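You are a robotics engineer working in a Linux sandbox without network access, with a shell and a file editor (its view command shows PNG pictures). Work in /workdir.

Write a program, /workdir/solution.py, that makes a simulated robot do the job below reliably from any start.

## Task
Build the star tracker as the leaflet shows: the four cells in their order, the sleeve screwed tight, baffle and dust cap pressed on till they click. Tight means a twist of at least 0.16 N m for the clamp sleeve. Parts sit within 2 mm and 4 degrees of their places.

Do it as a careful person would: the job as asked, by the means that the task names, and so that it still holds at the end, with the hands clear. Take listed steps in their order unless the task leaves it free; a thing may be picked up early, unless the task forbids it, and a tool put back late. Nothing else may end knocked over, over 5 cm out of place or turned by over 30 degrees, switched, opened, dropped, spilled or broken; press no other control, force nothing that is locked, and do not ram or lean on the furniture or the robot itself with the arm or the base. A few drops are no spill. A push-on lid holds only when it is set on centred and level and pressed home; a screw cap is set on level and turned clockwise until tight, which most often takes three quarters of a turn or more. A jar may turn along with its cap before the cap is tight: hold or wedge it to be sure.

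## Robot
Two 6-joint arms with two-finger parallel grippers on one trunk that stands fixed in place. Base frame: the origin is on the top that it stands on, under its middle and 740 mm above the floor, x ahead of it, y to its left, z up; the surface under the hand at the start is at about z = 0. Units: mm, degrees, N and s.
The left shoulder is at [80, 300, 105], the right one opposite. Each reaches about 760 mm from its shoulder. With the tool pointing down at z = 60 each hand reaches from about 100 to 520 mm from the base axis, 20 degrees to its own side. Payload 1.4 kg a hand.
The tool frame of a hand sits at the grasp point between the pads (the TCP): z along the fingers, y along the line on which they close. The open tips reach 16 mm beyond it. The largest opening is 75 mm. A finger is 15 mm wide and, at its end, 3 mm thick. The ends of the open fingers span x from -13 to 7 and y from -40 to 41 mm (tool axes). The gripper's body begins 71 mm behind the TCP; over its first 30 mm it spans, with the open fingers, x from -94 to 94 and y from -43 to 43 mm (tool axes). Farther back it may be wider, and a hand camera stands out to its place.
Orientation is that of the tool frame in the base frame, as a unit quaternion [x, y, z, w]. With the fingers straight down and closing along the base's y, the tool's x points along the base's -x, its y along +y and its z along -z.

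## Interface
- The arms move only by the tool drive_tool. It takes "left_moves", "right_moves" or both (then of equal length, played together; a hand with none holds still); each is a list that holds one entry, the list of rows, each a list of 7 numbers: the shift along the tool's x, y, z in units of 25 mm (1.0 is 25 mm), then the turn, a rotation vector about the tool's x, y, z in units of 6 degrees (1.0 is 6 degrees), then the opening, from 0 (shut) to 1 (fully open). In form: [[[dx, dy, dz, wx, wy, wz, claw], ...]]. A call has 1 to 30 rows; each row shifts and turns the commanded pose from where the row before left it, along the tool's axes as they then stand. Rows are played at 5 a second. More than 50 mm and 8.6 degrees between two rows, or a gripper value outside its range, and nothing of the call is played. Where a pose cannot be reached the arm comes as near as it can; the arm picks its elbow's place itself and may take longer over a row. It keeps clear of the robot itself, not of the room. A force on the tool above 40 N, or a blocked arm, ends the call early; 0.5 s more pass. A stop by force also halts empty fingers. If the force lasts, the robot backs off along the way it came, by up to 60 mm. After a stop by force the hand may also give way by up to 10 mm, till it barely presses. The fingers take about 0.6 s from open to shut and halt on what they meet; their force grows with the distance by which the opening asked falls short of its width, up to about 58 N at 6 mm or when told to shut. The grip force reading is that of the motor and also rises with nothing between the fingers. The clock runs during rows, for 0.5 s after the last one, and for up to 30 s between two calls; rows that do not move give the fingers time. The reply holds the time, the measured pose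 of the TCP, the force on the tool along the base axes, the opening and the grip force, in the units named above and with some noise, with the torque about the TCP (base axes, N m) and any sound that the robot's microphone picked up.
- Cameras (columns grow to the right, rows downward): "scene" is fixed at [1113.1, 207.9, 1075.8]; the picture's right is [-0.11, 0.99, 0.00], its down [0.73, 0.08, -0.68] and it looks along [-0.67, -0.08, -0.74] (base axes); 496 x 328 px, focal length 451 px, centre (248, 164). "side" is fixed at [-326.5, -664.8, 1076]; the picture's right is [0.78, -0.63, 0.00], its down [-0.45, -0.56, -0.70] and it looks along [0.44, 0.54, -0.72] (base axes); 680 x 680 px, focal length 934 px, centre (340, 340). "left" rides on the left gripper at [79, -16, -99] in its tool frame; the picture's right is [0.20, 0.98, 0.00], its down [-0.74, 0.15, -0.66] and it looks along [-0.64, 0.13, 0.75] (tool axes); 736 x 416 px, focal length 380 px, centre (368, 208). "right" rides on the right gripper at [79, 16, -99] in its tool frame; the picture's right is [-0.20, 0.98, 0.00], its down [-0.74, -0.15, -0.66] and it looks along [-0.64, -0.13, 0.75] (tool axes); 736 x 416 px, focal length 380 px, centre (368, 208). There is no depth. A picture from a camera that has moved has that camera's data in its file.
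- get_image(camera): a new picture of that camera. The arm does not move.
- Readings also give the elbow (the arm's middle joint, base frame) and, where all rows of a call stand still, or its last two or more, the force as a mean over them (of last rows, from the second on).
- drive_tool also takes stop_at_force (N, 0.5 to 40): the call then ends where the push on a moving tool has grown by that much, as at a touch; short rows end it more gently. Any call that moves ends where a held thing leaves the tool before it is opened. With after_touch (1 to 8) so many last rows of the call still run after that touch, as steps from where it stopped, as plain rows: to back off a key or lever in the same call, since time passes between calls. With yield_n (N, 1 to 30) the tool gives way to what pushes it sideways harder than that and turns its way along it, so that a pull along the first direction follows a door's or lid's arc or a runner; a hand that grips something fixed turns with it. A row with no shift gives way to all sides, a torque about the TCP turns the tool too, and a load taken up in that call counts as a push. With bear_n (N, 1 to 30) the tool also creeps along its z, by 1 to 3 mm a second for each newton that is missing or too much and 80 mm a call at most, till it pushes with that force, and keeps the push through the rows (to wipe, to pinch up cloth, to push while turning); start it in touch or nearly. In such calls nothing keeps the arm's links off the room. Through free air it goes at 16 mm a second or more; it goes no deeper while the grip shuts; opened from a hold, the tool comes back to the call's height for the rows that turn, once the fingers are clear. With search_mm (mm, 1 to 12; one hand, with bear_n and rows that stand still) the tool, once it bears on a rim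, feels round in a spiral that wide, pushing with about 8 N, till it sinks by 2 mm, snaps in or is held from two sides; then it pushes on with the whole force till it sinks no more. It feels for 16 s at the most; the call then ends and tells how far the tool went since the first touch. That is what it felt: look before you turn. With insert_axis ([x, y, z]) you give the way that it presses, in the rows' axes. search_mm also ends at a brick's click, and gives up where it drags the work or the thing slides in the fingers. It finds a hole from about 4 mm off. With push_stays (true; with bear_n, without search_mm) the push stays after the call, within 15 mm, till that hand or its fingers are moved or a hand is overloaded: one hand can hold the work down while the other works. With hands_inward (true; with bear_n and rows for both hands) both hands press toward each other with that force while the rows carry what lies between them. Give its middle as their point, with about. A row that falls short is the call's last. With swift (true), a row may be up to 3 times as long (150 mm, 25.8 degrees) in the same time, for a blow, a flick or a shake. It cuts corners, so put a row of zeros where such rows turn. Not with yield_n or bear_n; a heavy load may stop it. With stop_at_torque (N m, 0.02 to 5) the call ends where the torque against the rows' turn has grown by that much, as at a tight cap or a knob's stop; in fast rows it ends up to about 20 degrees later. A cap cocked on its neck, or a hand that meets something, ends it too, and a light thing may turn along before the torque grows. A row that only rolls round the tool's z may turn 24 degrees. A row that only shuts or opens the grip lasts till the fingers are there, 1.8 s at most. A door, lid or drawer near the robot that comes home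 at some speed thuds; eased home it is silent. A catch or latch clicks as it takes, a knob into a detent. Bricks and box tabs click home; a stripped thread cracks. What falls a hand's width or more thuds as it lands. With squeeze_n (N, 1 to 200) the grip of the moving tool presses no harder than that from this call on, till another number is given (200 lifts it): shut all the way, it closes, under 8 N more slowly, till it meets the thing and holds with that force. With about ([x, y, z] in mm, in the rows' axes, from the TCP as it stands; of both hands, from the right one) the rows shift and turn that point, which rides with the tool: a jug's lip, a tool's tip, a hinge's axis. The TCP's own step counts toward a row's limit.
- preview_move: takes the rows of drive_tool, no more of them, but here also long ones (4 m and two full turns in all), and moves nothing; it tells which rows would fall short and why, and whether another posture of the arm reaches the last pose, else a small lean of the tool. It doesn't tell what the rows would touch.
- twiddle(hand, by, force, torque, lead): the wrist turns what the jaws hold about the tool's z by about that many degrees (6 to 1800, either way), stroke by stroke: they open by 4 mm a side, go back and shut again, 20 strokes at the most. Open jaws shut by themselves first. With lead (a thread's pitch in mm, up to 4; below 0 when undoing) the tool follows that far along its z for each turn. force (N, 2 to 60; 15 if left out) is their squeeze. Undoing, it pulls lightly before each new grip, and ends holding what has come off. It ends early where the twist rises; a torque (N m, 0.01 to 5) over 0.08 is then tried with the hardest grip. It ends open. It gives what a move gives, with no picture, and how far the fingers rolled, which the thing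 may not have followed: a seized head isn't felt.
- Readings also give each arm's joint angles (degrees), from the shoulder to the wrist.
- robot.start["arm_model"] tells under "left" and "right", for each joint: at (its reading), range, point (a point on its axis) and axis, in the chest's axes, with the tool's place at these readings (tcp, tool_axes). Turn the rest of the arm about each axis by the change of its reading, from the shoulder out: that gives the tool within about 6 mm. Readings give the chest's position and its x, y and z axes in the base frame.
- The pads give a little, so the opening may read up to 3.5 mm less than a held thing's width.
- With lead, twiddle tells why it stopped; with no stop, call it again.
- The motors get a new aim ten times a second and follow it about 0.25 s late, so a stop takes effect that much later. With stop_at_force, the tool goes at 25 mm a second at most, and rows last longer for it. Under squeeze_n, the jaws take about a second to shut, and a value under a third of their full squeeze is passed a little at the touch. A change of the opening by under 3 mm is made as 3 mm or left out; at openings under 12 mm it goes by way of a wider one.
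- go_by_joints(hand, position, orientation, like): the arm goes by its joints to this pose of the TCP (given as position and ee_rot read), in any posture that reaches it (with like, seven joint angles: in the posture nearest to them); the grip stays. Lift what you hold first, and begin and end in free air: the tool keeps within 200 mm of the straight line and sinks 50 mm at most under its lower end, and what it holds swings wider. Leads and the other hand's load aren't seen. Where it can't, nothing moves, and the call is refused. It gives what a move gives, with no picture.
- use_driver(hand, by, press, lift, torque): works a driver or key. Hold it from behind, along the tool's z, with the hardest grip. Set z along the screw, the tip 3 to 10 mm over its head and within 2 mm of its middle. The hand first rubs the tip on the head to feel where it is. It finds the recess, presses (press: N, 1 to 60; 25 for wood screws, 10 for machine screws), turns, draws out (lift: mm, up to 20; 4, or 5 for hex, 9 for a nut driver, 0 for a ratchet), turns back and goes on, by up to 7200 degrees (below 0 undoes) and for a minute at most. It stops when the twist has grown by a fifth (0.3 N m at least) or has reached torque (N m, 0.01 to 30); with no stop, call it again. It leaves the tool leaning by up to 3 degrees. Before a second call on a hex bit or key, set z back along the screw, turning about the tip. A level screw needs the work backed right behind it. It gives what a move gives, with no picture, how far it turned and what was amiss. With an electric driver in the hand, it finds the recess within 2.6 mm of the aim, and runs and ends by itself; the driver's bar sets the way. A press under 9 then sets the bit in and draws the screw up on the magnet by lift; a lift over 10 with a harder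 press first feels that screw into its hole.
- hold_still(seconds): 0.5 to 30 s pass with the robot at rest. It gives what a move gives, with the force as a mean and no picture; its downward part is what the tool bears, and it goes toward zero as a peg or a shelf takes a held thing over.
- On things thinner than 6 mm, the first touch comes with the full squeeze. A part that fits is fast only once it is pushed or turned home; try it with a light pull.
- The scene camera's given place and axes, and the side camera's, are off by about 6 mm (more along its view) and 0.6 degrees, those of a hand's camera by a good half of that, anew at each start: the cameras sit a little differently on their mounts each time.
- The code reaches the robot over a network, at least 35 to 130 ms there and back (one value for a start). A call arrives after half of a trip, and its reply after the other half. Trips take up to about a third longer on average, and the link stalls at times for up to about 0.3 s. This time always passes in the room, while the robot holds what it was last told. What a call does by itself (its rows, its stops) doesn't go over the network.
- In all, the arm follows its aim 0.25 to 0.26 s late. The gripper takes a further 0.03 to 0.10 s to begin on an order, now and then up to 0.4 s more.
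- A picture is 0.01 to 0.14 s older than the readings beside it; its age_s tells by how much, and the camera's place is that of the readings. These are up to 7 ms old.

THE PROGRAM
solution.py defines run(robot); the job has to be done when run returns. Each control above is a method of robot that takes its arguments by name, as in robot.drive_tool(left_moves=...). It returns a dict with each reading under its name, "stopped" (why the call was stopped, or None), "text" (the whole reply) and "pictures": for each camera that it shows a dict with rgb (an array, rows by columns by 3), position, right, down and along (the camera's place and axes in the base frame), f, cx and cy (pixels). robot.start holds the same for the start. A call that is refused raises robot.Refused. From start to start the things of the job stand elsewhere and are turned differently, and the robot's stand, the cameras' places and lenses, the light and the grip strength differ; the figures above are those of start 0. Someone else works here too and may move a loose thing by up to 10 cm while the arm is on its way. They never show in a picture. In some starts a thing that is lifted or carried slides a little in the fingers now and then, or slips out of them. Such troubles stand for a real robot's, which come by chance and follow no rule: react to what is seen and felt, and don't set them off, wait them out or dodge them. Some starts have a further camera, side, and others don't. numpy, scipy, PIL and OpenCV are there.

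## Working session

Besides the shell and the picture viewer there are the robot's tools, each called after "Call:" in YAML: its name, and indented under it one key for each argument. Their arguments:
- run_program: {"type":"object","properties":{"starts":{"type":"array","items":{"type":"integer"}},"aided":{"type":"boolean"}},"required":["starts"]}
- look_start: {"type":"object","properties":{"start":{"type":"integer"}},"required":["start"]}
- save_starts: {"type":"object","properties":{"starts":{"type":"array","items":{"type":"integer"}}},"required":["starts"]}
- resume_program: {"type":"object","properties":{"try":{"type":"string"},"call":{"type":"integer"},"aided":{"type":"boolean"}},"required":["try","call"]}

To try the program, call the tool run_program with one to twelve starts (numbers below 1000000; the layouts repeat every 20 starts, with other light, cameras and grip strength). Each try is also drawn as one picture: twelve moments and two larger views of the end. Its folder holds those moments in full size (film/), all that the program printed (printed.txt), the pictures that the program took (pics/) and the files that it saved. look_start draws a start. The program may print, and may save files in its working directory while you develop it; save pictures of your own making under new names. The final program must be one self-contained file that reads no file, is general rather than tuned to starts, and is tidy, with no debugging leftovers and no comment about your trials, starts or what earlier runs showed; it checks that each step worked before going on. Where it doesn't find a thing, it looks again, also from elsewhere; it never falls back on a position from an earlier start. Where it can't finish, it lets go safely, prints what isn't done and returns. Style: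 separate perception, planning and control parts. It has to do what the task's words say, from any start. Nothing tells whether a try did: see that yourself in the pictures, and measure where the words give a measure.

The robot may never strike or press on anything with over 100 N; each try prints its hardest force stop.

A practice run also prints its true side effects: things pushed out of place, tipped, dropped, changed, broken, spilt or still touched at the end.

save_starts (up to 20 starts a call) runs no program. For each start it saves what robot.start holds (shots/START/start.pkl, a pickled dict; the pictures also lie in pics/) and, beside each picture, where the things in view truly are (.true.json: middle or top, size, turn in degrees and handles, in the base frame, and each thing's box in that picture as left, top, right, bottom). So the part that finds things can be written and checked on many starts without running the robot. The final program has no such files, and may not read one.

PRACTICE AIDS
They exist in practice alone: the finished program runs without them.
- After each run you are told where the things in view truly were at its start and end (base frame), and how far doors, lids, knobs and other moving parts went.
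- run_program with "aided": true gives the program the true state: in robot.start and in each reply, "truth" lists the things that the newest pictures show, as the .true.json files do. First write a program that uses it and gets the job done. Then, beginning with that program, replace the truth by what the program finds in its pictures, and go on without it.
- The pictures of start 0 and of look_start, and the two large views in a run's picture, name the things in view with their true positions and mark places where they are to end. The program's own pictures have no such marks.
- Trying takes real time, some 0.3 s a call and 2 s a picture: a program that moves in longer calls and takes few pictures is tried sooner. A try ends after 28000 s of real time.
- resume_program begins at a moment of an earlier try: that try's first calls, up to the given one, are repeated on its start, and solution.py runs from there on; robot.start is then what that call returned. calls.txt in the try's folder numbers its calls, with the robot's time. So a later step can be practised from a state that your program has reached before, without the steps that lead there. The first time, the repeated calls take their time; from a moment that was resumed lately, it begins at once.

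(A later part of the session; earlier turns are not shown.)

Call:
run_program:
  starts: [41,42,44,52]
  aided: true

```text
start 41: the program ran to its end; ended at 268 s after 188 calls; force stops 0; side effects: none; picture: runs/024_start41/film.png
truly, at the start (base frame, mm): filter cell middle [122.0, -138.0, 9.0], turned 106.0 degrees; thick lens cell middle [410.0, -124.0, 13.0], turned -59.0 degrees; aperture cell middle [231.0, 219.0, 8.0], turned -55.0 degrees; thin lens cell middle [284.0, -282.0, 10.0], turned -46.0 degrees; clamp sleeve middle [432.0, 114.0, 28.0], turned -20.0 degrees; light baffle middle [260.0, 55.0, 28.0], turned -70.0 degrees; dust cap middle [316.0, 290.0, 12.0], turned 81.0 degrees; leaflet middle [606.0, -74.0, 133.0], turned -92.0 degrees
truly, at the end (base frame, mm): filter cell middle [280.0, -80.0, 66.0], turned 139.0 degrees; thick lens cell middle [280.0, -80.0, 82.0], turned -47.0 degrees; aperture cell middle [280.0, -80.0, 97.0], turned -84.0 degrees; thin lens cell middle [281.0, -80.0, 110.0], turned 12.0 degrees; clamp sleeve middle [348.0, 143.0, 28.0], turned -120.0 degrees; light baffle middle [260.0, 55.0, 28.0], turned -70.0 degrees; dust cap middle [316.0, 290.0, 12.0], turned 81.0 degrees; sensor housing middle [40.0, 730.0, 35.0], turned -90.0 degrees
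TROUBLE the jig is not seen
TROUBLE the jig is not seen
TROUBLE the jig is not seen
TROUBLE the jig is not seen
Stopped: the jig is not seen. Not fitted: clamp sleeve, light baffle, dust cap.
END 267.6 calls 189 pics 62 cpu 21

start 42: the program ran to its end; ended at 615 s after 437 calls; force stops 0; side effects: st cap is still touched; picture: runs/024_start42/film.png
truly, at the start (base frame, mm): filter cell middle [198.0, -377.0, 9.0], turned 132.0 degrees; thick lens cell middle [334.0, -50.0, 13.0], turned -149.0 degrees; aperture cell middle [320.0, 243.0, 8.0], turned 34.0 degrees; thin lens cell middle [103.0, 0.0, 10.0], turned -148.0 degrees; clamp sleeve middle [330.0, 118.0, 28.0], turned 32.0 degrees; light baffle middle [80.0, -95.0, 28.0], turned 88.0 degrees; dust cap middle [164.0, 181.0, 12.0], turned 54.0 degrees; leaflet middle [519.0, -22.0, 133.0], turned -90.0 degrees
truly, at the end (base frame, mm): filter cell middle [230.0, -30.0, 66.0], turned -63.0 degrees; thick lens cell middle [231.0, -30.0, 82.0], turned -119.0 degrees; aperture cell middle [231.0, -30.0, 97.0], turned -10.0 degrees; thin lens cell middle [231.0, -30.0, 110.0], turned -44.0 degrees; clamp sleeve middle [230.0, -30.0, 92.0], turned -57.0 degrees; light baffle middle [230.0, -30.0, 153.0], turned 10.0 degrees; dust cap middle [227.0, -28.0, 217.0], turned 7.0 degrees; leaflet middle [519.0, -22.0, 133.0], turned -90.0 degrees
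TROUBLE the dust cap is not seen in the hand
TROUBLE the dust cap is not seen in the hand
TROUBLE the dust cap is not seen in the hand
TROUBLE the dust cap is not seen in the hand
Stopped: the dust cap is not seen in the hand. Not fitted: dust cap.
END 613.0 calls 438 pics 94 cpu 32

start 44: the program ran to its end; ended at 117 s after 62 calls; force stops 0; side effects: none; picture: runs/024_start44/film.png
truly, at the start (base frame, mm): filter cell middle [287.0, -300.0, 9.0], turned -137.0 degrees; thick lens cell middle [172.0, -283.0, 13.0], turned 168.0 degrees; aperture cell middle [151.0, 29.0, 8.0], turned 69.0 degrees; thin lens cell middle [403.0, -332.0, 10.0], turned -78.0 degrees; clamp sleeve middle [244.0, -76.0, 28.0], turned -163.0 degrees; light baffle middle [383.0, -35.0, 28.0], turned 42.0 degrees; dust cap middle [402.0, 135.0, 12.0], turned -125.0 degrees; leaflet middle [593.0, -273.0, 133.0], turned -81.0 degrees
truly, at the end (base frame, mm): filter cell middle [280.0, -180.0, 66.0], turned -167.0 degrees; thick lens cell middle [178.0, -284.0, 13.0], turned 166.0 degrees; aperture cell middle [151.0, 29.0, 8.0], turned 69.0 degrees; thin lens cell middle [403.0, -332.0, 10.0], turned -78.0 degrees; clamp sleeve middle [244.0, -76.0, 28.0], turned -163.0 degrees; light baffle middle [383.0, -35.0, 28.0], turned 42.0 degrees; dust cap middle [402.0, 135.0, 12.0], turned -125.0 degrees; leaflet middle [593.0, -273.0, 133.0], turned -81.0 degrees
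TROUBLE no way to take the thick lens cell
TROUBLE no way to take the thick lens cell
TROUBLE no way to take the thick lens cell
TROUBLE no way to take the thick lens cell
Stopped: no way to take the thick lens cell. Not fitted: thick lens cell, aperture cell, t
END 117.0 calls 63 pics 20 cpu 22

start 52: the program ran to its end; ended at 314 s after 223 calls; force stops 0; side effects: none; picture: runs/024_start52/film.png
truly, at the start (base frame, mm): filter cell middle [437.0, -162.0, 9.0], turned 13.0 degrees; thick lens cell middle [103.0, -141.0, 13.0], turned -39.0 degrees; aperture cell middle [402.0, 264.0, 8.0], turned 16.0 degrees; thin lens cell middle [417.0, -362.0, 10.0], turned -134.0 degrees; clamp sleeve middle [324.0, 119.0, 28.0], turned -102.0 degrees; light baffle middle [295.0, -277.0, 28.0], turned 169.0 degrees; dust cap middle [352.0, 16.0, 12.0], turned -18.0 degrees; leaflet middle [588.0, -46.0, 133.0], turned -89.0 degrees
truly, at the end (base frame, mm): filter cell middle [280.0, -80.0, 66.0], turned 61.0 degrees; thick lens cell middle [280.0, -80.0, 82.0], turned -23.0 degrees; aperture cell middle [281.0, -79.0, 97.0], turned -45.0 degrees; thin lens cell middle [281.0, -79.0, 110.0], turned -89.0 degrees; clamp sleeve middle [211.0, 377.0, 28.0], turned -149.0 degrees; light baffle middle [295.0, -277.0, 28.0], turned 169.0 degrees; dust cap middle [352.0, 16.0, 12.0], turned -18.0 degrees; sensor housing middle [40.0, 730.0, 35.0], turned -90.0 degrees
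TROUBLE the jig is not seen
TROUBLE the jig is not seen
TROUBLE the jig is not seen
TROUBLE the jig is not seen
Stopped: the jig is not seen. Not fitted: clamp sleeve, light baffle, dust cap.
END 313.5 calls 224 pics 70 cpu 28
```

```bash
cd /workdir; ls; ls runs | tail -20; wc -l src/*.py
```

```text
dev
pics
runs
shots
solution.py
src
start0
020_start26
020_start27
020_start28
020_start29
021_start30
021_start31
021_start32
021_start33
021_start34
021_start35
021_start36
021_start37
021_start38
021_start39
022_start38
023_start41
024_start41
024_start42
024_start44
024_start52
  153 src/p0_head.py
  171 src/p1_things.py
  299 src/p2_view.py
  346 src/p3_scene.py
  332 src/p4_plan.py
  162 src/p5_control.py
  344 src/p6_task.py
 1807 total
```

```bash
cd /workdir; cat src/p0_head.py src/p1_things.py
```

```text
"""Builds the star tracker on its jig.

The file has five parts: geometry and arm model, models of the things, perception, planning,
and control with the task on top. Lengths are in mm, angles in degrees, forces in N.
"""
from collections import namedtuple

import cv2
import numpy as np
from scipy.spatial.distance import cdist
from scipy.spatial.transform import Rotation

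inv = np.linalg.inv
norm = np.linalg.norm


class Trouble(Exception):
    """A step did not work; the caller may look again and repeat it."""


# ======================================================================================
# Geometry and arm model
# ======================================================================================

UP = np.array([0.0, 0.0, 1.0])
TOOL_DOWN = np.diag([-1.0, 1.0, -1.0])


def turn(axis, degrees):
    """Rotation about the axis 0, 1 or 2; takes arrays of angles too."""
    a = np.radians(np.asarray(degrees, float))
    i, j = (axis + 1) % 3, (axis + 2) % 3
    R = np.zeros(a.shape + (3, 3))
    R[..., axis, axis] = 1
    R[..., i, i] = R[..., j, j] = np.cos(a)
    R[..., j, i] = np.sin(a)
    R[..., i, j] = -np.sin(a)
    return R


def pose(R=np.eye(3), p=(0, 0, 0)):
    R, p = np.asarray(R, float), np.asarray(p, float)
    T = np.zeros(np.broadcast_shapes(R.shape[:-2], p.shape[:-1]) + (4, 4))
    T[..., :3, :3], T[..., :3, 3], T[..., 3, 3] = R, p, 1
    return T


def apply(T, points):
    return points @ T[:3, :3].T + T[:3, 3]


def shifted(T, by):
    return pose(T[..., :3, :3], T[..., :3, 3] + by)


def from_twist(x):
    """Pose from a shift and a rotation vector."""
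    return pose(Rotation.from_rotvec(np.array(x[3:], float), degrees=True).as_matrix(), x[:3])


def to_twist(T):
    turned = Rotation.from_matrix(T[..., :3, :3]).as_rotvec(degrees=True)
    return np.concatenate([T[..., :3, 3], turned], -1)


def between(A, B, step=10.0):
    """Poses along the straight line from A to B, without A."""
    x = to_twist(inv(A) @ B)
    n = int(max(1, np.ceil(norm(x[:3]) / step), np.ceil(norm(x[3:]) * 3 / step)))
    return np.array([A @ from_twist(x * i / n) for i in range(1, n + 1)])


def tool_pose(p, heading, tilt=0.0):
    """Fingers down, closing level; a positive tilt points them toward the heading."""
    return pose(turn(2, heading) @ turn(1, -np.asarray(tilt, float)) @ TOOL_DOWN, p)


def bearing(v):
    return np.degrees(np.arctan2(v[..., 1], v[..., 0]))


def angle_between(a, b):
    return np.degrees(np.arctan2(norm(np.cross(a, b)), np.dot(a, b)))


def upright_turn(axis, to=UP):
    """The least rotation that brings the axis onto `to`."""
    w = np.cross(axis, to)
    return from_twist(np.r_[0, 0, 0, w / max(norm(w), 1e-9) * angle_between(axis, to)])[:3, :3]


class Kinematics:
    """One arm. Its joints are: bearing, shoulder, elbow, wrist pitch, wrist yaw and roll."""

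    LIMITS = np.array([[-145, 145], [-88, 118], [2, 175], [-88, 88], [-88, 88], [-118, 118]], float)

    def __init__(self, model, chest):
        point = np.array(model["point"]) + chest
        at = model["at"]
        self.foot = np.r_[point[0, :2], 0.0]
        self.shoulder = np.array([norm(point[1, :2] - point[0, :2]), 0, point[1, 2]])
        self.upper = norm(point[3] - point[1])
        fore = point[4] - point[3]
        self.fore = norm(fore)
        self.fore_bend = angle_between(fore, UP) - at[1] - at[3]
        yaw_axis = np.array(model["axis"][5])
        self.wrist = norm(np.cross(point[4] - point[5], yaw_axis))
        centre = point[5] + yaw_axis * (yaw_axis @ (point[4] - point[5]))
        self.hand = np.array(model["tool_axes"]) @ (np.array(model["tcp"]) + chest - centre) * [1, 0, 1]

    def chain(self, q):
        """The places of shoulder, elbow, pitch joint and yaw joint, and the tool's pose."""
        q = np.asarray(q, float)
        plane = turn(2, q[..., 0])
        pitch = q[..., 1] + q[..., 2] + q[..., 3]
        places = [self.foot + plane @ self.shoulder]
        for length, lean in ((self.upper, q[..., 1]),
                             (self.fore, q[..., 1] + q[..., 2] + self.fore_bend),
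                             (self.wrist, pitch)):
            places.append(places[-1] + length * (plane @ turn(1, lean))[..., 2])
        R = plane @ turn(1, pitch - 180) @ turn(0, q[..., 4]) @ TOOL_DOWN @ turn(2, q[..., 5])
        return places, pose(R, places[-1] + R @ self.hand)

    def forward(self, q):
        return self.chain(q)[1]

    def inverse(self, T):
        """Joints for tool poses, whatever their limits; NaN where out of reach."""
        centre = T[..., :3, 3] - T[..., :3, :3] @ self.hand - self.foot
        azimuth = bearing(centre)
        R = turn(2, -azimuth) @ T[..., :3, :3]
        yaw = np.degrees(np.arcsin(np.clip(R[..., 1, 2], -1, 1)))
        pitch = np.degrees(np.arctan2(R[..., 0, 2], R[..., 2, 2])) % 360
        rest = np.swapaxes(turn(1, pitch - 180) @ turn(0, yaw) @ TOOL_DOWN, -1, -2) @ R
        out = norm(centre[..., :2], axis=-1) - self.shoulder[0] - self.wrist * np.sin(np.radians(pitch))
        high = centre[..., 2] - self.shoulder[2] - self.wrist * np.cos(np.radians(pitch))
        with np.errstate(invalid="ignore"):
            bend = np.arccos((out ** 2 + high ** 2 - self.upper ** 2 - self.fore ** 2)
                             / (2 * self.upper * self.fore))
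        lean = np.degrees(np.arctan2(out, high) - np.arctan2(self.fore * np.sin(bend),
                                                             self.upper + self.fore * np.cos(bend)))
        elbow = np.degrees(bend) - self.fore_bend
        return np.stack([azimuth, lean, elbow, pitch - lean - elbow, yaw, bearing(rest[..., 0])], -1)

    def jacobian(self, q):
        """Shift (mm) and turn (degrees) of the tool in the base frame for a degree of each joint."""
        T, moved = self.forward(q), self.forward(q + 0.01 * np.eye(6))
        return to_twist(pose(moved[:, :3, :3] @ T[:3, :3].T, moved[:, :3, 3] - T[:3, 3])).T / 0.01

    def margin(self, q):
        """Degrees left to the nearest end of a joint; very low where out of reach."""
        left = np.minimum(q - self.LIMITS[:, 0], self.LIMITS[:, 1] - q).min(-1)
        return np.nan_to_num(left, nan=-999.0)
from p0_head import *  # build: drop


# ======================================================================================
# Models of the things
# ======================================================================================

RED, GREEN, BLUE, GOLD, BLACK, MID, WHITE = (1 << i for i in range(7))
DARK, LIGHT, GREY, ANY = BLACK | MID, MID | WHITE, BLACK | MID | WHITE, 127


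class Shape:
    """Solids with their colours, and the edges that a camera sees of them.

    tubes: (inner radius, outer radius, foot, top, colour) round the z axis
    boxes: (low corner, high corner, colour)
    rings: (radius, z);  walls: (radius, foot, top);  lines: (end, end)
    """

    SPACING = 2.5

    def __init__(self, tubes=(), rings=(), walls=(), boxes=(), lines=()):
        self.tubes, self.rings, self.walls = list(tubes), list(rings), list(walls)
        self.boxes, self.lines = list(boxes), list(lines)
        edges = [self._ring(*ring) for ring in self.rings] + [self._line(*ends, 2.0) for ends in self.lines]
        self.fixed_edges = np.vstack(edges + [np.zeros((0, 6))])
        ends = [[s * r, s * r, z] for _, r, foot, top, _ in self.tubes for s, z in ((-1, foot), (1, top))]
        ends = np.array(ends + [end for box in self.boxes for end in box[:2]], float)
        self.middle = (ends.min(0) + ends.max(0)) / 2
        self.span = norm(np.ptp(ends, axis=0)) / 2

    def _ring(self, radius, z):
        t = np.linspace(0, 2 * np.pi, int(2 * np.pi * radius / self.SPACING), endpoint=False)
        return np.c_[radius * np.cos(t), radius * np.sin(t), 0 * t + z, -np.sin(t), np.cos(t), 0 * t]

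    def _line(self, a, b, sparse=1.0):
        a, along = np.array(a, float), np.subtract(b, a)
        n = int(max(2, norm(along) / self.SPACING / sparse))
        return np.c_[a + np.outer(np.arange(1, n + 1) / (n + 1), along), np.tile(along / norm(along), (n, 1))]

    def topped(self, other, z):
        """This shape with a round one set on its axis at the height z."""
        return Shape(self.tubes + [(ri, ro, a + z, b + z, c) for ri, ro, a, b, c in other.tubes],
                     self.rings + [(r, h + z) for r, h in other.rings],
                     self.walls + [(r, a + z, b + z) for r, a, b in other.walls], self.boxes, self.lines)

    def edges(self, eye):
        """Points on the edges and their tangents, hidden ones included."""
        edges = [self.fixed_edges]
        for radius, foot, top in self.walls:
            half = np.arccos(min(1.0, radius / norm(eye[:2])))
            for side in (-half, half):
                x, y = radius * turn(2, bearing(eye) + np.degrees(side))[:2, 0]
                edges.append(self._line((x, y, foot), (x, y, top)))
        edges = np.vstack(edges)
        return edges[:, :3], edges[:, 3:]

    def cast(self, eye, rays, skin=0.25):
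        """How far each ray runs till it meets a solid, and that solid's colour."""
        rays = np.where(np.abs(rays) < 1e-9, 1e-9, rays)
        a, b = (rays[:, :2] ** 2).sum(1), rays[:, :2] @ eye[:2]

        def within(radius):
            half = np.sqrt(np.maximum(b * b - a * (eye[:2] @ eye[:2] - radius ** 2), 0))
            return (-b - half) / a, (-b + half) / a

        spans = []
        for inner, outer, foot, top, colour in self.tubes:
            planes = (np.array([[foot + skin], [top - skin]]) - eye[2]) / rays[:, 2]
            enter, leave = within(outer - skin)
            enter, leave = np.maximum(enter, planes.min(0)), np.minimum(leave, planes.max(0))
            if inner:
                bore = within(inner + skin)
                enter = np.where((enter > bore[0]) & (enter < bore[1]), bore[1], enter)
            spans.append((enter, leave, colour))
        for low, high, colour in self.boxes:
            planes = np.array([np.add(low, skin) - eye, np.subtract(high, skin) - eye])[:, None] / rays
            spans.append((planes.min(0).max(1), planes.max(0).min(1), colour))
        distance, colours = np.full(len(rays), np.inf), np.zeros(len(rays), np.uint8)
        for enter, leave, colour in spans:
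            nearer = (enter > 0) & (enter < leave) & (enter < distance)
            distance[nearer], colours[nearer] = enter[nearer], colour
        return distance, colours


def rectangle(x0, x1, y0, y1, z):
    corners = [(x0, y0, z), (x1, y0, z), (x1, y1, z), (x0, y1, z)]
    return [(corners[i - 1], corners[i]) for i in range(4)]


JIG = Shape(tubes=[(15.2, 24, 48.5, 62, GREY)],
            rings=[(24, 62), (15.2, 62), (24, 48.6)],
            walls=[(24, 50, 62)],
            boxes=[((-60, -70, 1), (60, 70, 7.7), DARK), ((-57.4, -51, 6), (-46, 51, 8), LIGHT),
                   ((-36, -36, 0), (36, 36, 46), GOLD | DARK), ((-34, -34, 0), (34, 34, 48.5), GOLD | DARK),
                   ((-36.2, -22, 14), (-35, 22, 38), GREY), ((-13, -52, 0), (13, 52, 21), GREY),
                   ((-11, -11, 48), (11, 11, 56), ANY)],
            lines=rectangle(-60, 60, -70, 70, 7.7) + rectangle(-60, 60, -70, 70, 1.2)
            + rectangle(-57.4, -46, -51, 51, 8) + rectangle(-36, 36, -36, 36, 46))


MAST = Shape(tubes=[(0, 55, 0, 45, ANY), (0, 42, 0, 130, ANY), (0, 20, 0, 700, ANY)])

# The leaflet's board, from the middle of its foot edge; spots of its print: across, up the slope, colour.
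LEAFLET_LEAN, LEAFLET_WIDTH, LEAFLET_SLOPE = 32, 420, 315
LEAFLET_PRINT = ([(-101 + 8 * a, 49 + 8 * b, RED) for a in (-1, 1) for b in (-1, 1)]
                 + [(-101 + 18 * a, 49 + 18 * b, GOLD) for a in (-1, 1) for b in (-1, 1)]
                 + [(-101 + 33 * a, 49 + 26 * b, DARK) for a in (-1, 1) for b in (-1, 1)]
                 + [(102, 51, DARK), (103, 33, GOLD), (102, 85, RED), (152, 149, GREEN), (-152, 145, RED),
                    (53, 240, RED), (-50, 238, BLUE), (150, 235, GOLD)]
                 + [(across, 50, WHITE) for across in (-170, -40, 0, 40, 170)])


class Part:
    """A round part; its frame sits in the middle of its foot.

    seat: height of its foot in the finished tracker;  rim: height that the foot must clear on the way there
    proud: how much higher it rests until it is screwed or pressed home
    clue: colours, their height and their least half width, by which it is spotted
    bands: where the fingers may take it: lowest height of their tips, height of the grip, range of angles to the axis
    """

    def __init__(self, name, shape, seat, rim, proud, clue, bands, widths):
        self.name, self.shape, self.seat, self.rim, self.proud = name, shape, seat, rim, proud
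        self.clue, self.bands, self.widths = clue, bands, widths
        self.radius = max(tube[1] for tube in shape.tubes)
        self.height = 2 * shape.middle[2]

    def fits(self, gap):
        """Whether fingers shut to this gap may have it between them."""
        return any(-5 < gap - width < 3 for width in self.widths)

    def centre(self, T):
        return apply(T, self.shape.middle)

    def resting(self, place, tilt=0.0, heading=0.0):
        """Its pose with the middle over `place`, tilted toward the heading, touching the height of `place`."""
        R = turn(2, heading) @ turn(1, tilt)
        lowest = min(z * R[2, 2] - r * abs(R[2, 0]) for _, r, *ends, _ in self.shape.tubes for z in ends)
        return pose(R, np.r_[(place - R @ self.shape.middle)[:2], place[2] - lowest])


def cell(name, height, seat, colour, window, clue):
    shape = Shape(tubes=[(15.4, 22.5, 5.9, height, colour), (13, 15, 0, 6, colour),
                         (0, 15.8, 6, height - 5.5, window)],
                  rings=[(22.5, height), (22.5, 5.9), (15.4, height), (15.3, height - 5.5)],
                  walls=[(22.5, 6, height)])
    return Part(name, shape, seat, seat + 5, 0, clue, [(7.5, (height + 8) / 2, 0, 180)], [45])


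# In the leaflet's order.
CELLS = [cell("filter cell", 17, 57, RED, ANY, (RED, 13, 2.5)),
         cell("thick lens cell", 25, 69, BLUE, ANY, (BLUE, 18, 2.5)),
         cell("aperture cell", 16, 89, LIGHT, DARK, (DARK, 11, 3.5)),
         cell("thin lens cell", 20, 100, GREEN, ANY, (GREEN, 15, 2.5))]
SLEEVE = Part("clamp sleeve",
              Shape([(25.3, 27.8, 0, 71.2, DARK), (19, 24, 69, 79, GREY)],
                    [(27.8, 0), (25.3, 0), (27.8, 71.2), (24, 79), (19, 79)],
                    [(27.8, 0, 42), (28.3, 43, 66), (24, 71, 79)]),
              53, 120, 3, (DARK, 28, 9), [(8, 26, 20, 90), (12, 40, 40, 180), (12, 54, 0, 60)], [56.5])
BAFFLE = Part("light baffle",
              Shape([(26.3, 28.8, 16, 55.7, LIGHT), (25.8, 27, 16, 55.3, BLACK), (0, 26.5, 16, 18, DARK),
                     (16, 24, 7, 17, LIGHT), (16, 19, 0, 8, LIGHT)],
                    [(28.8, 55.5), (25.8, 55.5), (28.8, 16), (24, 7)], [(28.8, 16, 55)]),
              125, 132, 4, (BLACK, 54, 5), [(18, 35, 0, 180)], [58])
CAP = Part("dust cap",
           Shape([(0, 25, 0, 7, RED), (0, 29.1, 7.1, 9.3, RED), (0, 13.6, 9, 23.1, RED)],
                 [(29.1, 9.3), (29.1, 7.1), (25, 0), (13.6, 23.1)], [(13.6, 10, 23)]),
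           174, 181, 4, (RED, 13, 4), [(12, 17, 0, 45), (0, 8, 90, 180)], [27.5, 58])
PARTS = CELLS + [SLEEVE, BAFFLE, CAP]
SHAPES = {p.name: p.shape for p in PARTS}  # build: drop
```

```bash
cd /workdir; cat src/p2_view.py
```

```text
from p1_things import *  # build: drop


# ======================================================================================
# Perception
# ======================================================================================

def moved(T, step):
    """The pose shifted, and turned about its own origin, in the base's axes."""
    return pose(from_twist(step)[:3, :3] @ T[:3, :3], T[:3, 3] + step[:3])


def offset(T, origin):
    """The step that takes `origin` to T."""
    return to_twist(pose(T[..., :3, :3] @ origin[:3, :3].T, T[..., :3, 3] - origin[:3, 3]))


def carried(lever):
    """Maps a body's step at one point to its step at a point that lies `lever` further."""
    A = np.eye(6)
    A[:3, 3:] = np.cross(np.eye(3), np.radians(lever)).T
    return A


def spread(sigmas, R=np.eye(3)):
    """Covariance of a step, from its standard deviations in the axes R."""
    A = np.kron(np.eye(2), R) * np.array(sigmas, float)
    return A @ A.T


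def lookup(image, pixels):
    pixels = pixels.astype(np.float32)
    return cv2.remap(image, pixels[..., 0], pixels[..., 1], cv2.INTER_LINEAR, borderMode=cv2.BORDER_REPLICATE)


def colour_kinds(rgb, white):
    """Sorts the pixels into a few colours."""
    r, g, b = np.moveaxis(cv2.GaussianBlur(rgb.astype(np.float32), (0, 0), 1.0) / white + 0.02, -1, 0)
    kinds = np.select([(r > 1.9 * g) & (r > 1.6 * b), (g > 1.45 * r) & (g > 1.15 * b),
                       (b > 1.7 * r) & (b > 1.3 * g), (r > 1.8 * b) & (g > 1.4 * b),
                       r + g + b < 0.9, r + g + b < 1.6],
                      [RED, GREEN, BLUE, GOLD, BLACK, MID], WHITE)
    return kinds.astype(np.uint8)


class View:
    """A picture, with the pose of its camera."""

    FLANK = 2.5

    def __init__(self, picture, camera, doubt=None):
        self.rgb, self.focal = picture["rgb"], picture["f"]
        self.centre = np.array([picture["cx"], picture["cy"]]) - 0.5
        self.camera = camera
        self.light = cv2.GaussianBlur((self.rgb.astype(np.float32) / 255) ** 2.2 + 0.002, (0, 0), 0.6)
        gx, gy = (cv2.Sobel(self.light ** 0.25, cv2.CV_32F, *way, scale=1 / 8) for way in ((1, 0), (0, 1)))
        xx, xy, yy = ((a * b).mean(2) for a, b in ((gx, gx), (gx, gy), (gy, gy)))
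        self.faint = max(0.008, 2.5 * np.sqrt(np.median(xx + yy)))
        xx, xy, yy = (cv2.GaussianBlur(m, (0, 0), 1.5) for m in (xx, xy, yy))
        self.grain = np.dstack([xx - yy, 2 * xy]) / (xx + yy + self.faint ** 2)[..., None]
        self.kinds = None

    def hide(self, polygons, white):
        """Leaves out the border and what these convex solids cover."""
        covered = np.ones(self.rgb.shape[:2], np.uint8)
        covered[1:-1, 1:-1] = 0
        for corners in polygons:
            cv2.fillConvexPoly(covered, cv2.convexHull(self.project(corners).round().astype(np.int32)), 1)
        usable = cv2.dilate(covered, np.ones((7, 7), np.uint8)) == 0
        self.kinds = colour_kinds(self.rgb, white) * usable
        self.grain *= usable[..., None]

    def project(self, points):
        local = (points - self.camera[:3, 3]) @ self.camera[:3, :3]
        return local[..., :2] / np.maximum(local[..., 2:], 5.0) * self.focal + self.centre

    def rays(self, pixels):
        flat = (pixels - self.centre) / self.focal
        rays = np.concatenate([flat, np.ones_like(flat[..., :1])], -1) @ self.camera[:3, :3].T
        return rays / norm(rays, axis=-1, keepdims=True)

    def at(self, image, pixels):
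        x, y = np.moveaxis(np.rint(pixels).astype(int), -1, 0)
        return image[y.clip(0, image.shape[0] - 1), x.clip(0, image.shape[1] - 1)]

    def cast(self, shape, T, rays):
        return shape.cast(apply(inv(T), self.camera[:3, 3]), rays @ T[:3, :3])

    def shows(self, point, border=0):
        """Whether the point lies in the picture, or within so many mm of it."""
        depth = (point - self.camera[:3, 3]) @ self.camera[:3, 2]
        return depth > 20 and (np.abs(self.project(point) - self.centre) < self.centre + border * self.focal / depth).all()

    def patches(self, colours, z, thickness):
        """Where the picture has thick patches of these colours, taken to lie at the height z."""
        depth = cv2.distanceTransform((self.kinds & colours > 0).astype(np.uint8), cv2.DIST_L2, 3)[::3, ::3]
        rows, columns = np.nonzero(depth > 1.5)
        rays = self.rays(3.0 * np.c_[columns, rows])
        distance = (z - self.camera[2, 3]) / np.minimum(rays[:, 2], -1e-3)
        points = self.camera[:3, 3] + distance[:, None] * rays
        widths = depth[rows, columns] * distance / self.focal * (distance > 0) * (distance < 620)
        found = []
        while len(widths) and widths.max() > thickness:
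            best = widths.argmax()
            found.append(points[best])
            widths *= norm(rays - rays[best], axis=1) * distance[best] > 35
        return found

    def normals(self, points, tangents):
        along = self.project(points + 0.1 * tangents) - self.project(points)
        return along[:, ::-1] * [1, -1] / (norm(along, axis=1, keepdims=True) + 1e-9)

    def outline(self, shape, T, others=()):
        """The edge points that no solid hides, and the edges' normals in the picture."""
        points, tangents = shape.edges(apply(inv(T), self.camera[:3, 3]))
        points, tangents = apply(T, points), tangents @ T[:3, :3].T
        distance = norm(points - self.camera[:3, 3], axis=1)
        rays = (points - self.camera[:3, 3]) / distance[:, None]
        free = np.all([self.cast(*thing, rays)[0] > distance for thing in [(shape, T), *others]], 0)
        return points[free], self.normals(points[free], tangents[free])

    def face(self, shape, T, others=()):
        """A grid of pixels that the thing covers, and the colours that it may have there."""
        middle = apply(T, shape.middle)
        steps = np.linspace(-1, 1, 28) * shape.span * self.focal / norm(middle - self.camera[:3, 3])
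        pixels = self.project(middle) + np.stack(np.meshgrid(steps, steps), -1).reshape(-1, 2)
        distance, colours = self.cast(shape, T, self.rays(pixels))
        telling = (colours > 0) & (colours != ANY)
        for thing in others:
            telling &= self.cast(*thing, self.rays(pixels))[0] > distance
        return pixels[telling], colours[telling]

    def slide(self, shape, T, reach, others=()):
        """The pose within `reach` across the line of sight that matches best, and how well."""
        points, normals = self.outline(shape, T, others)
        pixels, colours = self.face(shape, T, others)
        if len(points) < 10 or len(pixels) < 5:
            return T, -1.0
        middle = apply(T, shape.middle)
        distance = norm(middle - self.camera[:3, 3])
        steps = 2.0 * np.arange(-np.ceil(reach * self.focal / distance / 2), reach * self.focal / distance / 2 + 1)
        shifts = np.stack(np.meshgrid(steps, steps), -1).reshape(-1, 1, 2)
        few, fewer = slice(0, None, 1 + len(points) // 150), slice(0, None, 1 + len(pixels) // 120)
        nx, ny = normals[few].T
        grain = self.at(self.grain, self.project(points[few]) + shifts)
        kinds = self.at(self.kinds, pixels[fewer] + shifts)
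        match = ((grain * np.c_[nx * nx - ny * ny, 2 * nx * ny]).sum(2).mean(1)
                 + 0.5 * np.where(kinds & colours[fewer], 1, -1.0 * (kinds > 0)).mean(1))
        ray = self.rays(self.project(middle) + shifts[match.argmax(), 0])
        return shifted(T, self.camera[:3, 3] + distance * ray - middle), match.max()

    def flanks(self, points, normals, things):
        """The colours that the solids may show a little before and a little behind each edge."""
        rays = self.rays(self.project(points) + np.multiply.outer([-self.FLANK, self.FLANK], normals))
        distance, colours = np.array([self.cast(*thing, rays.reshape(-1, 3)) for thing in things]).swapaxes(0, 1)
        colours = np.take_along_axis(colours, distance.argmin(0)[None], 0).astype(np.uint8)
        return np.where(colours, colours, ANY).reshape(2, -1, 1)

    def nearest_edges(self, points, normals, reach, things=()):
        """How many pixels along its normal each point lies from an edge; NaN where there is none."""
        across = np.arange(-reach - 1, reach + 1.01, 0.5)
        line = self.project(points)[:, None] + across[:, None] * normals[:, None]
        along = normals[:, None, ::-1] * [1, -1]
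        profile = sum(lookup(self.light, line + k * along) for k in (-2, -1, 0, 1, 2)) / 5
        slope, contrast = (np.sqrt(((p[:, 2:] - p[:, :-2]) ** 2).mean(2)) for p in (profile, profile ** 0.25))
        before, here, after = slope[:, :-2], slope[:, 1:-1], slope[:, 2:]
        contrast, across = contrast[:, 1:-1], across[2:-2]
        peaks = (here >= before) & (here > after) & (contrast > self.faint)
        if things:
            for side, colours in zip((-self.FLANK, self.FLANK), self.flanks(points, normals, things)):
                peaks &= (self.at(self.kinds, line[:, 2:-2] + side * normals[:, None]) & colours) > 0
        liking = peaks * np.sqrt(contrast) * np.exp(-1.4 * (across / reach) ** 2)
        best = np.arange(len(points)), liking.argmax(1)
        bend = np.minimum(before + after - 2 * here, -1e-9)
        place = across + 0.25 * (before - after) / bend
        return np.where(peaks[best], place[best], np.nan)

    def gradients(self, points, normals, origin):
        """Pixels along the normals for each unit of a step about the origin."""
        local = (points - self.camera[:3, 3]) @ self.camera[:3, :3]
        slope = np.c_[normals, -(normals * local[:, :2]).sum(1) / local[:, 2]] * self.focal / local[:, 2:]
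        slope = slope @ self.camera[:3, :3].T
        return np.c_[slope, np.radians(np.cross(points - origin, slope))]

    def usable_outline(self, shape, T, others):
        points, normals = self.outline(shape, T, others)
        usable = self.at(self.kinds, self.project(points)) > 0
        return points[usable], normals[usable], len(points)

    def fit(self, shape, T, expected, covariance, others=(), reaches=(8, 7, 6, 5, 4, 3, 2.5, 2, 2)):
        """Draws the shape's edges onto the picture's, starting from T."""
        prior, information = inv(covariance), np.zeros((6, 6))
        for reach in reaches:
            points, normals, _ = self.usable_outline(shape, T, others)
            if len(points) < 10:
                break
            gaps = self.nearest_edges(points, normals, reach, [(shape, T), *others])
            found = ~np.isnan(gaps)
            J, gaps = self.gradients(points, normals, T[:3, 3])[found], gaps[found]
            step = np.zeros(6)
            for _ in range(5):
                weights = 1 / (1 + ((gaps - J @ step) * 5 / reach) ** 2)
                information = J.T @ (J * weights[:, None])
                step = np.linalg.solve(information + prior, J.T @ (weights * gaps) - prior @ offset(T, expected))
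            T = moved(T, step)
        return Match(self, shape, T, information, others, expected, prior)


class Match:
    """A fitted pose, with what speaks for it."""

    def __init__(self, view, shape, T, information, others, expected, prior):
        self.pose, self.information, self.expected, self.prior = T, information, expected, prior
        self.covariance = inv(information + prior)
        points, normals, whole = view.usable_outline(shape, T, others)
        self.points, self.in_sight = len(points), len(points) / max(whole, 1)
        gaps = view.nearest_edges(points, normals, 2.5, [(shape, T), *others]) if len(points) else [np.nan]
        close = np.maximum(0.9, 0.55 * view.focal / norm(points - view.camera[:3, 3], axis=1))
        self.edge_share = (np.abs(gaps) < close).sum() / max(len(points), 1)
        pixels, colours = view.face(shape, T, others)
        kinds = view.at(view.kinds, pixels)
        self.colour_share = ((kinds & colours) > 0).sum() / max((kinds > 0).sum(), 1)
        away = offset(T, expected)
        self.surprise = np.sqrt(away @ prior @ away)
        self.quality = self.edge_share * self.colour_share * min(1.0, self.points / 50)

    def __repr__(self): return f"[n{self.points} sight{self.in_sight:.2f} e{self.edge_share:.2f} c{self.colour_share:.2f} s{self.surprise:.1f}]"  # debug


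class Hand:
    """The fingers as the hand's camera sees them; they show how that camera sits on the tool."""

    # Corners of a finger: x, distance outward from its pad, z.
    TIP, TIP_OUT, TIP_BACK = (5.9, 0.4, 16.3), (5.85, 2.8, 15.2), (-5.6, -0.5, 14.0)
    KNEE, HIP, HEEL = (6.05, 7.4, -11.7), (6.3, 25.0, -54.4), (3.4, 25.7, -61.0)
    FIN, FIN_OUT = (-50.8, 2.1, -34.2), (-29.75, 23.9, -62.4)
    SLIDE = [(5.6, -28, -63.1), (5.0, 0, -62.9)]
    RAIL = [(-2.7, -28, -69.4), (-3.0, 0, -69.3)]

    def __init__(self, mount):
        self.nominal = self.mount = mount
        self.near = np.sign(mount[1, 3])
        self.brightest, self.white = 0, None
        self.agreement = 0.0

    @staticmethod
    def corners(points, side, gap):
        return (np.array(points, float) + [0, gap / 2, 0]) * [1, side, 1]

    def solids(self, gap):
        """Convex pieces that cover the gripper, in the tool's frame."""
        tip = [self.TIP, self.TIP_OUT, self.TIP_BACK, self.KNEE, (6, 0, -12), (-30, 1, -12), (-26, 5, -12)]
        root = tip[3:] + [self.HIP, self.HEEL, self.FIN, (-90, 2, -62), (-85, 24, -62), (6, 1, -62)]
        slide = [(x, y, z) for x in (-3, 7) for y in (-37, 25) for z in (-63, -72)]
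        body = [(x, y, z) for x, z in ((-3, -69.3), (20, -95)) for y in (-60, 60)]
        return ([self.corners(piece, side, gap) for piece in (tip, root) for side in (-1, 1)]
                + [self.corners(slide, -self.near, gap), np.array(body)])

    def edges(self, gap):
        """Points on the silhouette, and tangents that have the finger on one and the same side."""
        near, far = self.near, -self.near
        pieces = [(self.KNEE, self.TIP_OUT, near, 0.1, 0.9), (self.HIP, self.KNEE, near, 0.1, 0.9),
                  (self.FIN_OUT, self.HEEL, near, 0.4, 0.95), (self.TIP_BACK, self.FIN, near, 0.08, 0.8),
                  (self.TIP_OUT, self.KNEE, far, 0.1, 0.9), (self.KNEE, self.HIP, far, 0.1, 0.8),
                  (self.FIN, self.TIP_BACK, far, 0.35, 0.95), (*self.SLIDE, far, 0.05, 0.35)]
        points, tangents = [], []
        for a, b, side, first, last in pieces:
            a, b = self.corners([a, b], side, gap)
            points.append(a + np.outer(np.linspace(first, last, 12), b - a))
            tangents.append(np.tile(far * (b - a) / norm(b - a), (12, 1)))
        return np.vstack(points), np.vstack(tangents)

    def calibrate(self, picture, gap):
        """Fits the mount to the open, empty fingers, against the brightest background so far: the table."""
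        self.brightest = np.maximum(self.brightest, picture["rgb"])
        self.white = 0.96 * np.median(self.brightest[:len(self.brightest) // 2], (0, 1))
        view = View(dict(picture, rgb=self.brightest), self.nominal)
        grey = view.light.mean(2) ** 0.25
        points, tangents = self.edges(gap)
        normals = view.normals(points, tangents)
        grid = np.meshgrid(*(np.arange(-most, most + 1, 1.5) for most in (6, 6, 12)))
        shifts = np.stack(grid, -1).reshape(-1, 3) @ self.nominal[:3, :3].T
        pixels = view.project(points + shifts[:, None])
        contrast = (lookup(grey, pixels + 6 * normals) - lookup(grey, pixels - 6 * normals)).clip(-0.2, 0.2)
        T = pose(p=self.nominal[:3, 3] + shifts[contrast.mean(1).argmax()])
        prior = inv(spread([2, 2, 4, 0.3, 0.3, 0.3], self.nominal[:3, :3]))
        home = pose(p=self.nominal[:3, 3])
        for reach in (10, 8, 6, 4, 3, 2, 2):
            seen = apply(T @ inv(home), points)
            gaps = view.nearest_edges(seen, normals, reach)
            found = ~np.isnan(gaps)
            J, step = view.gradients(seen, normals, T[:3, 3])[found], np.zeros(6)
            for _ in range(5):
                weights = 1 / (1 + ((gaps[found] - J @ step) * 4 / reach) ** 2)
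                step = np.linalg.solve(J.T @ (J * weights[:, None]) + prior,
                                       J.T @ (weights * gaps[found]) - prior @ offset(T, home))
            T = moved(T, step)
        self.mount = home @ inv(T) @ self.nominal
        self.agreement = (np.abs(gaps) < 0.8).mean()
```

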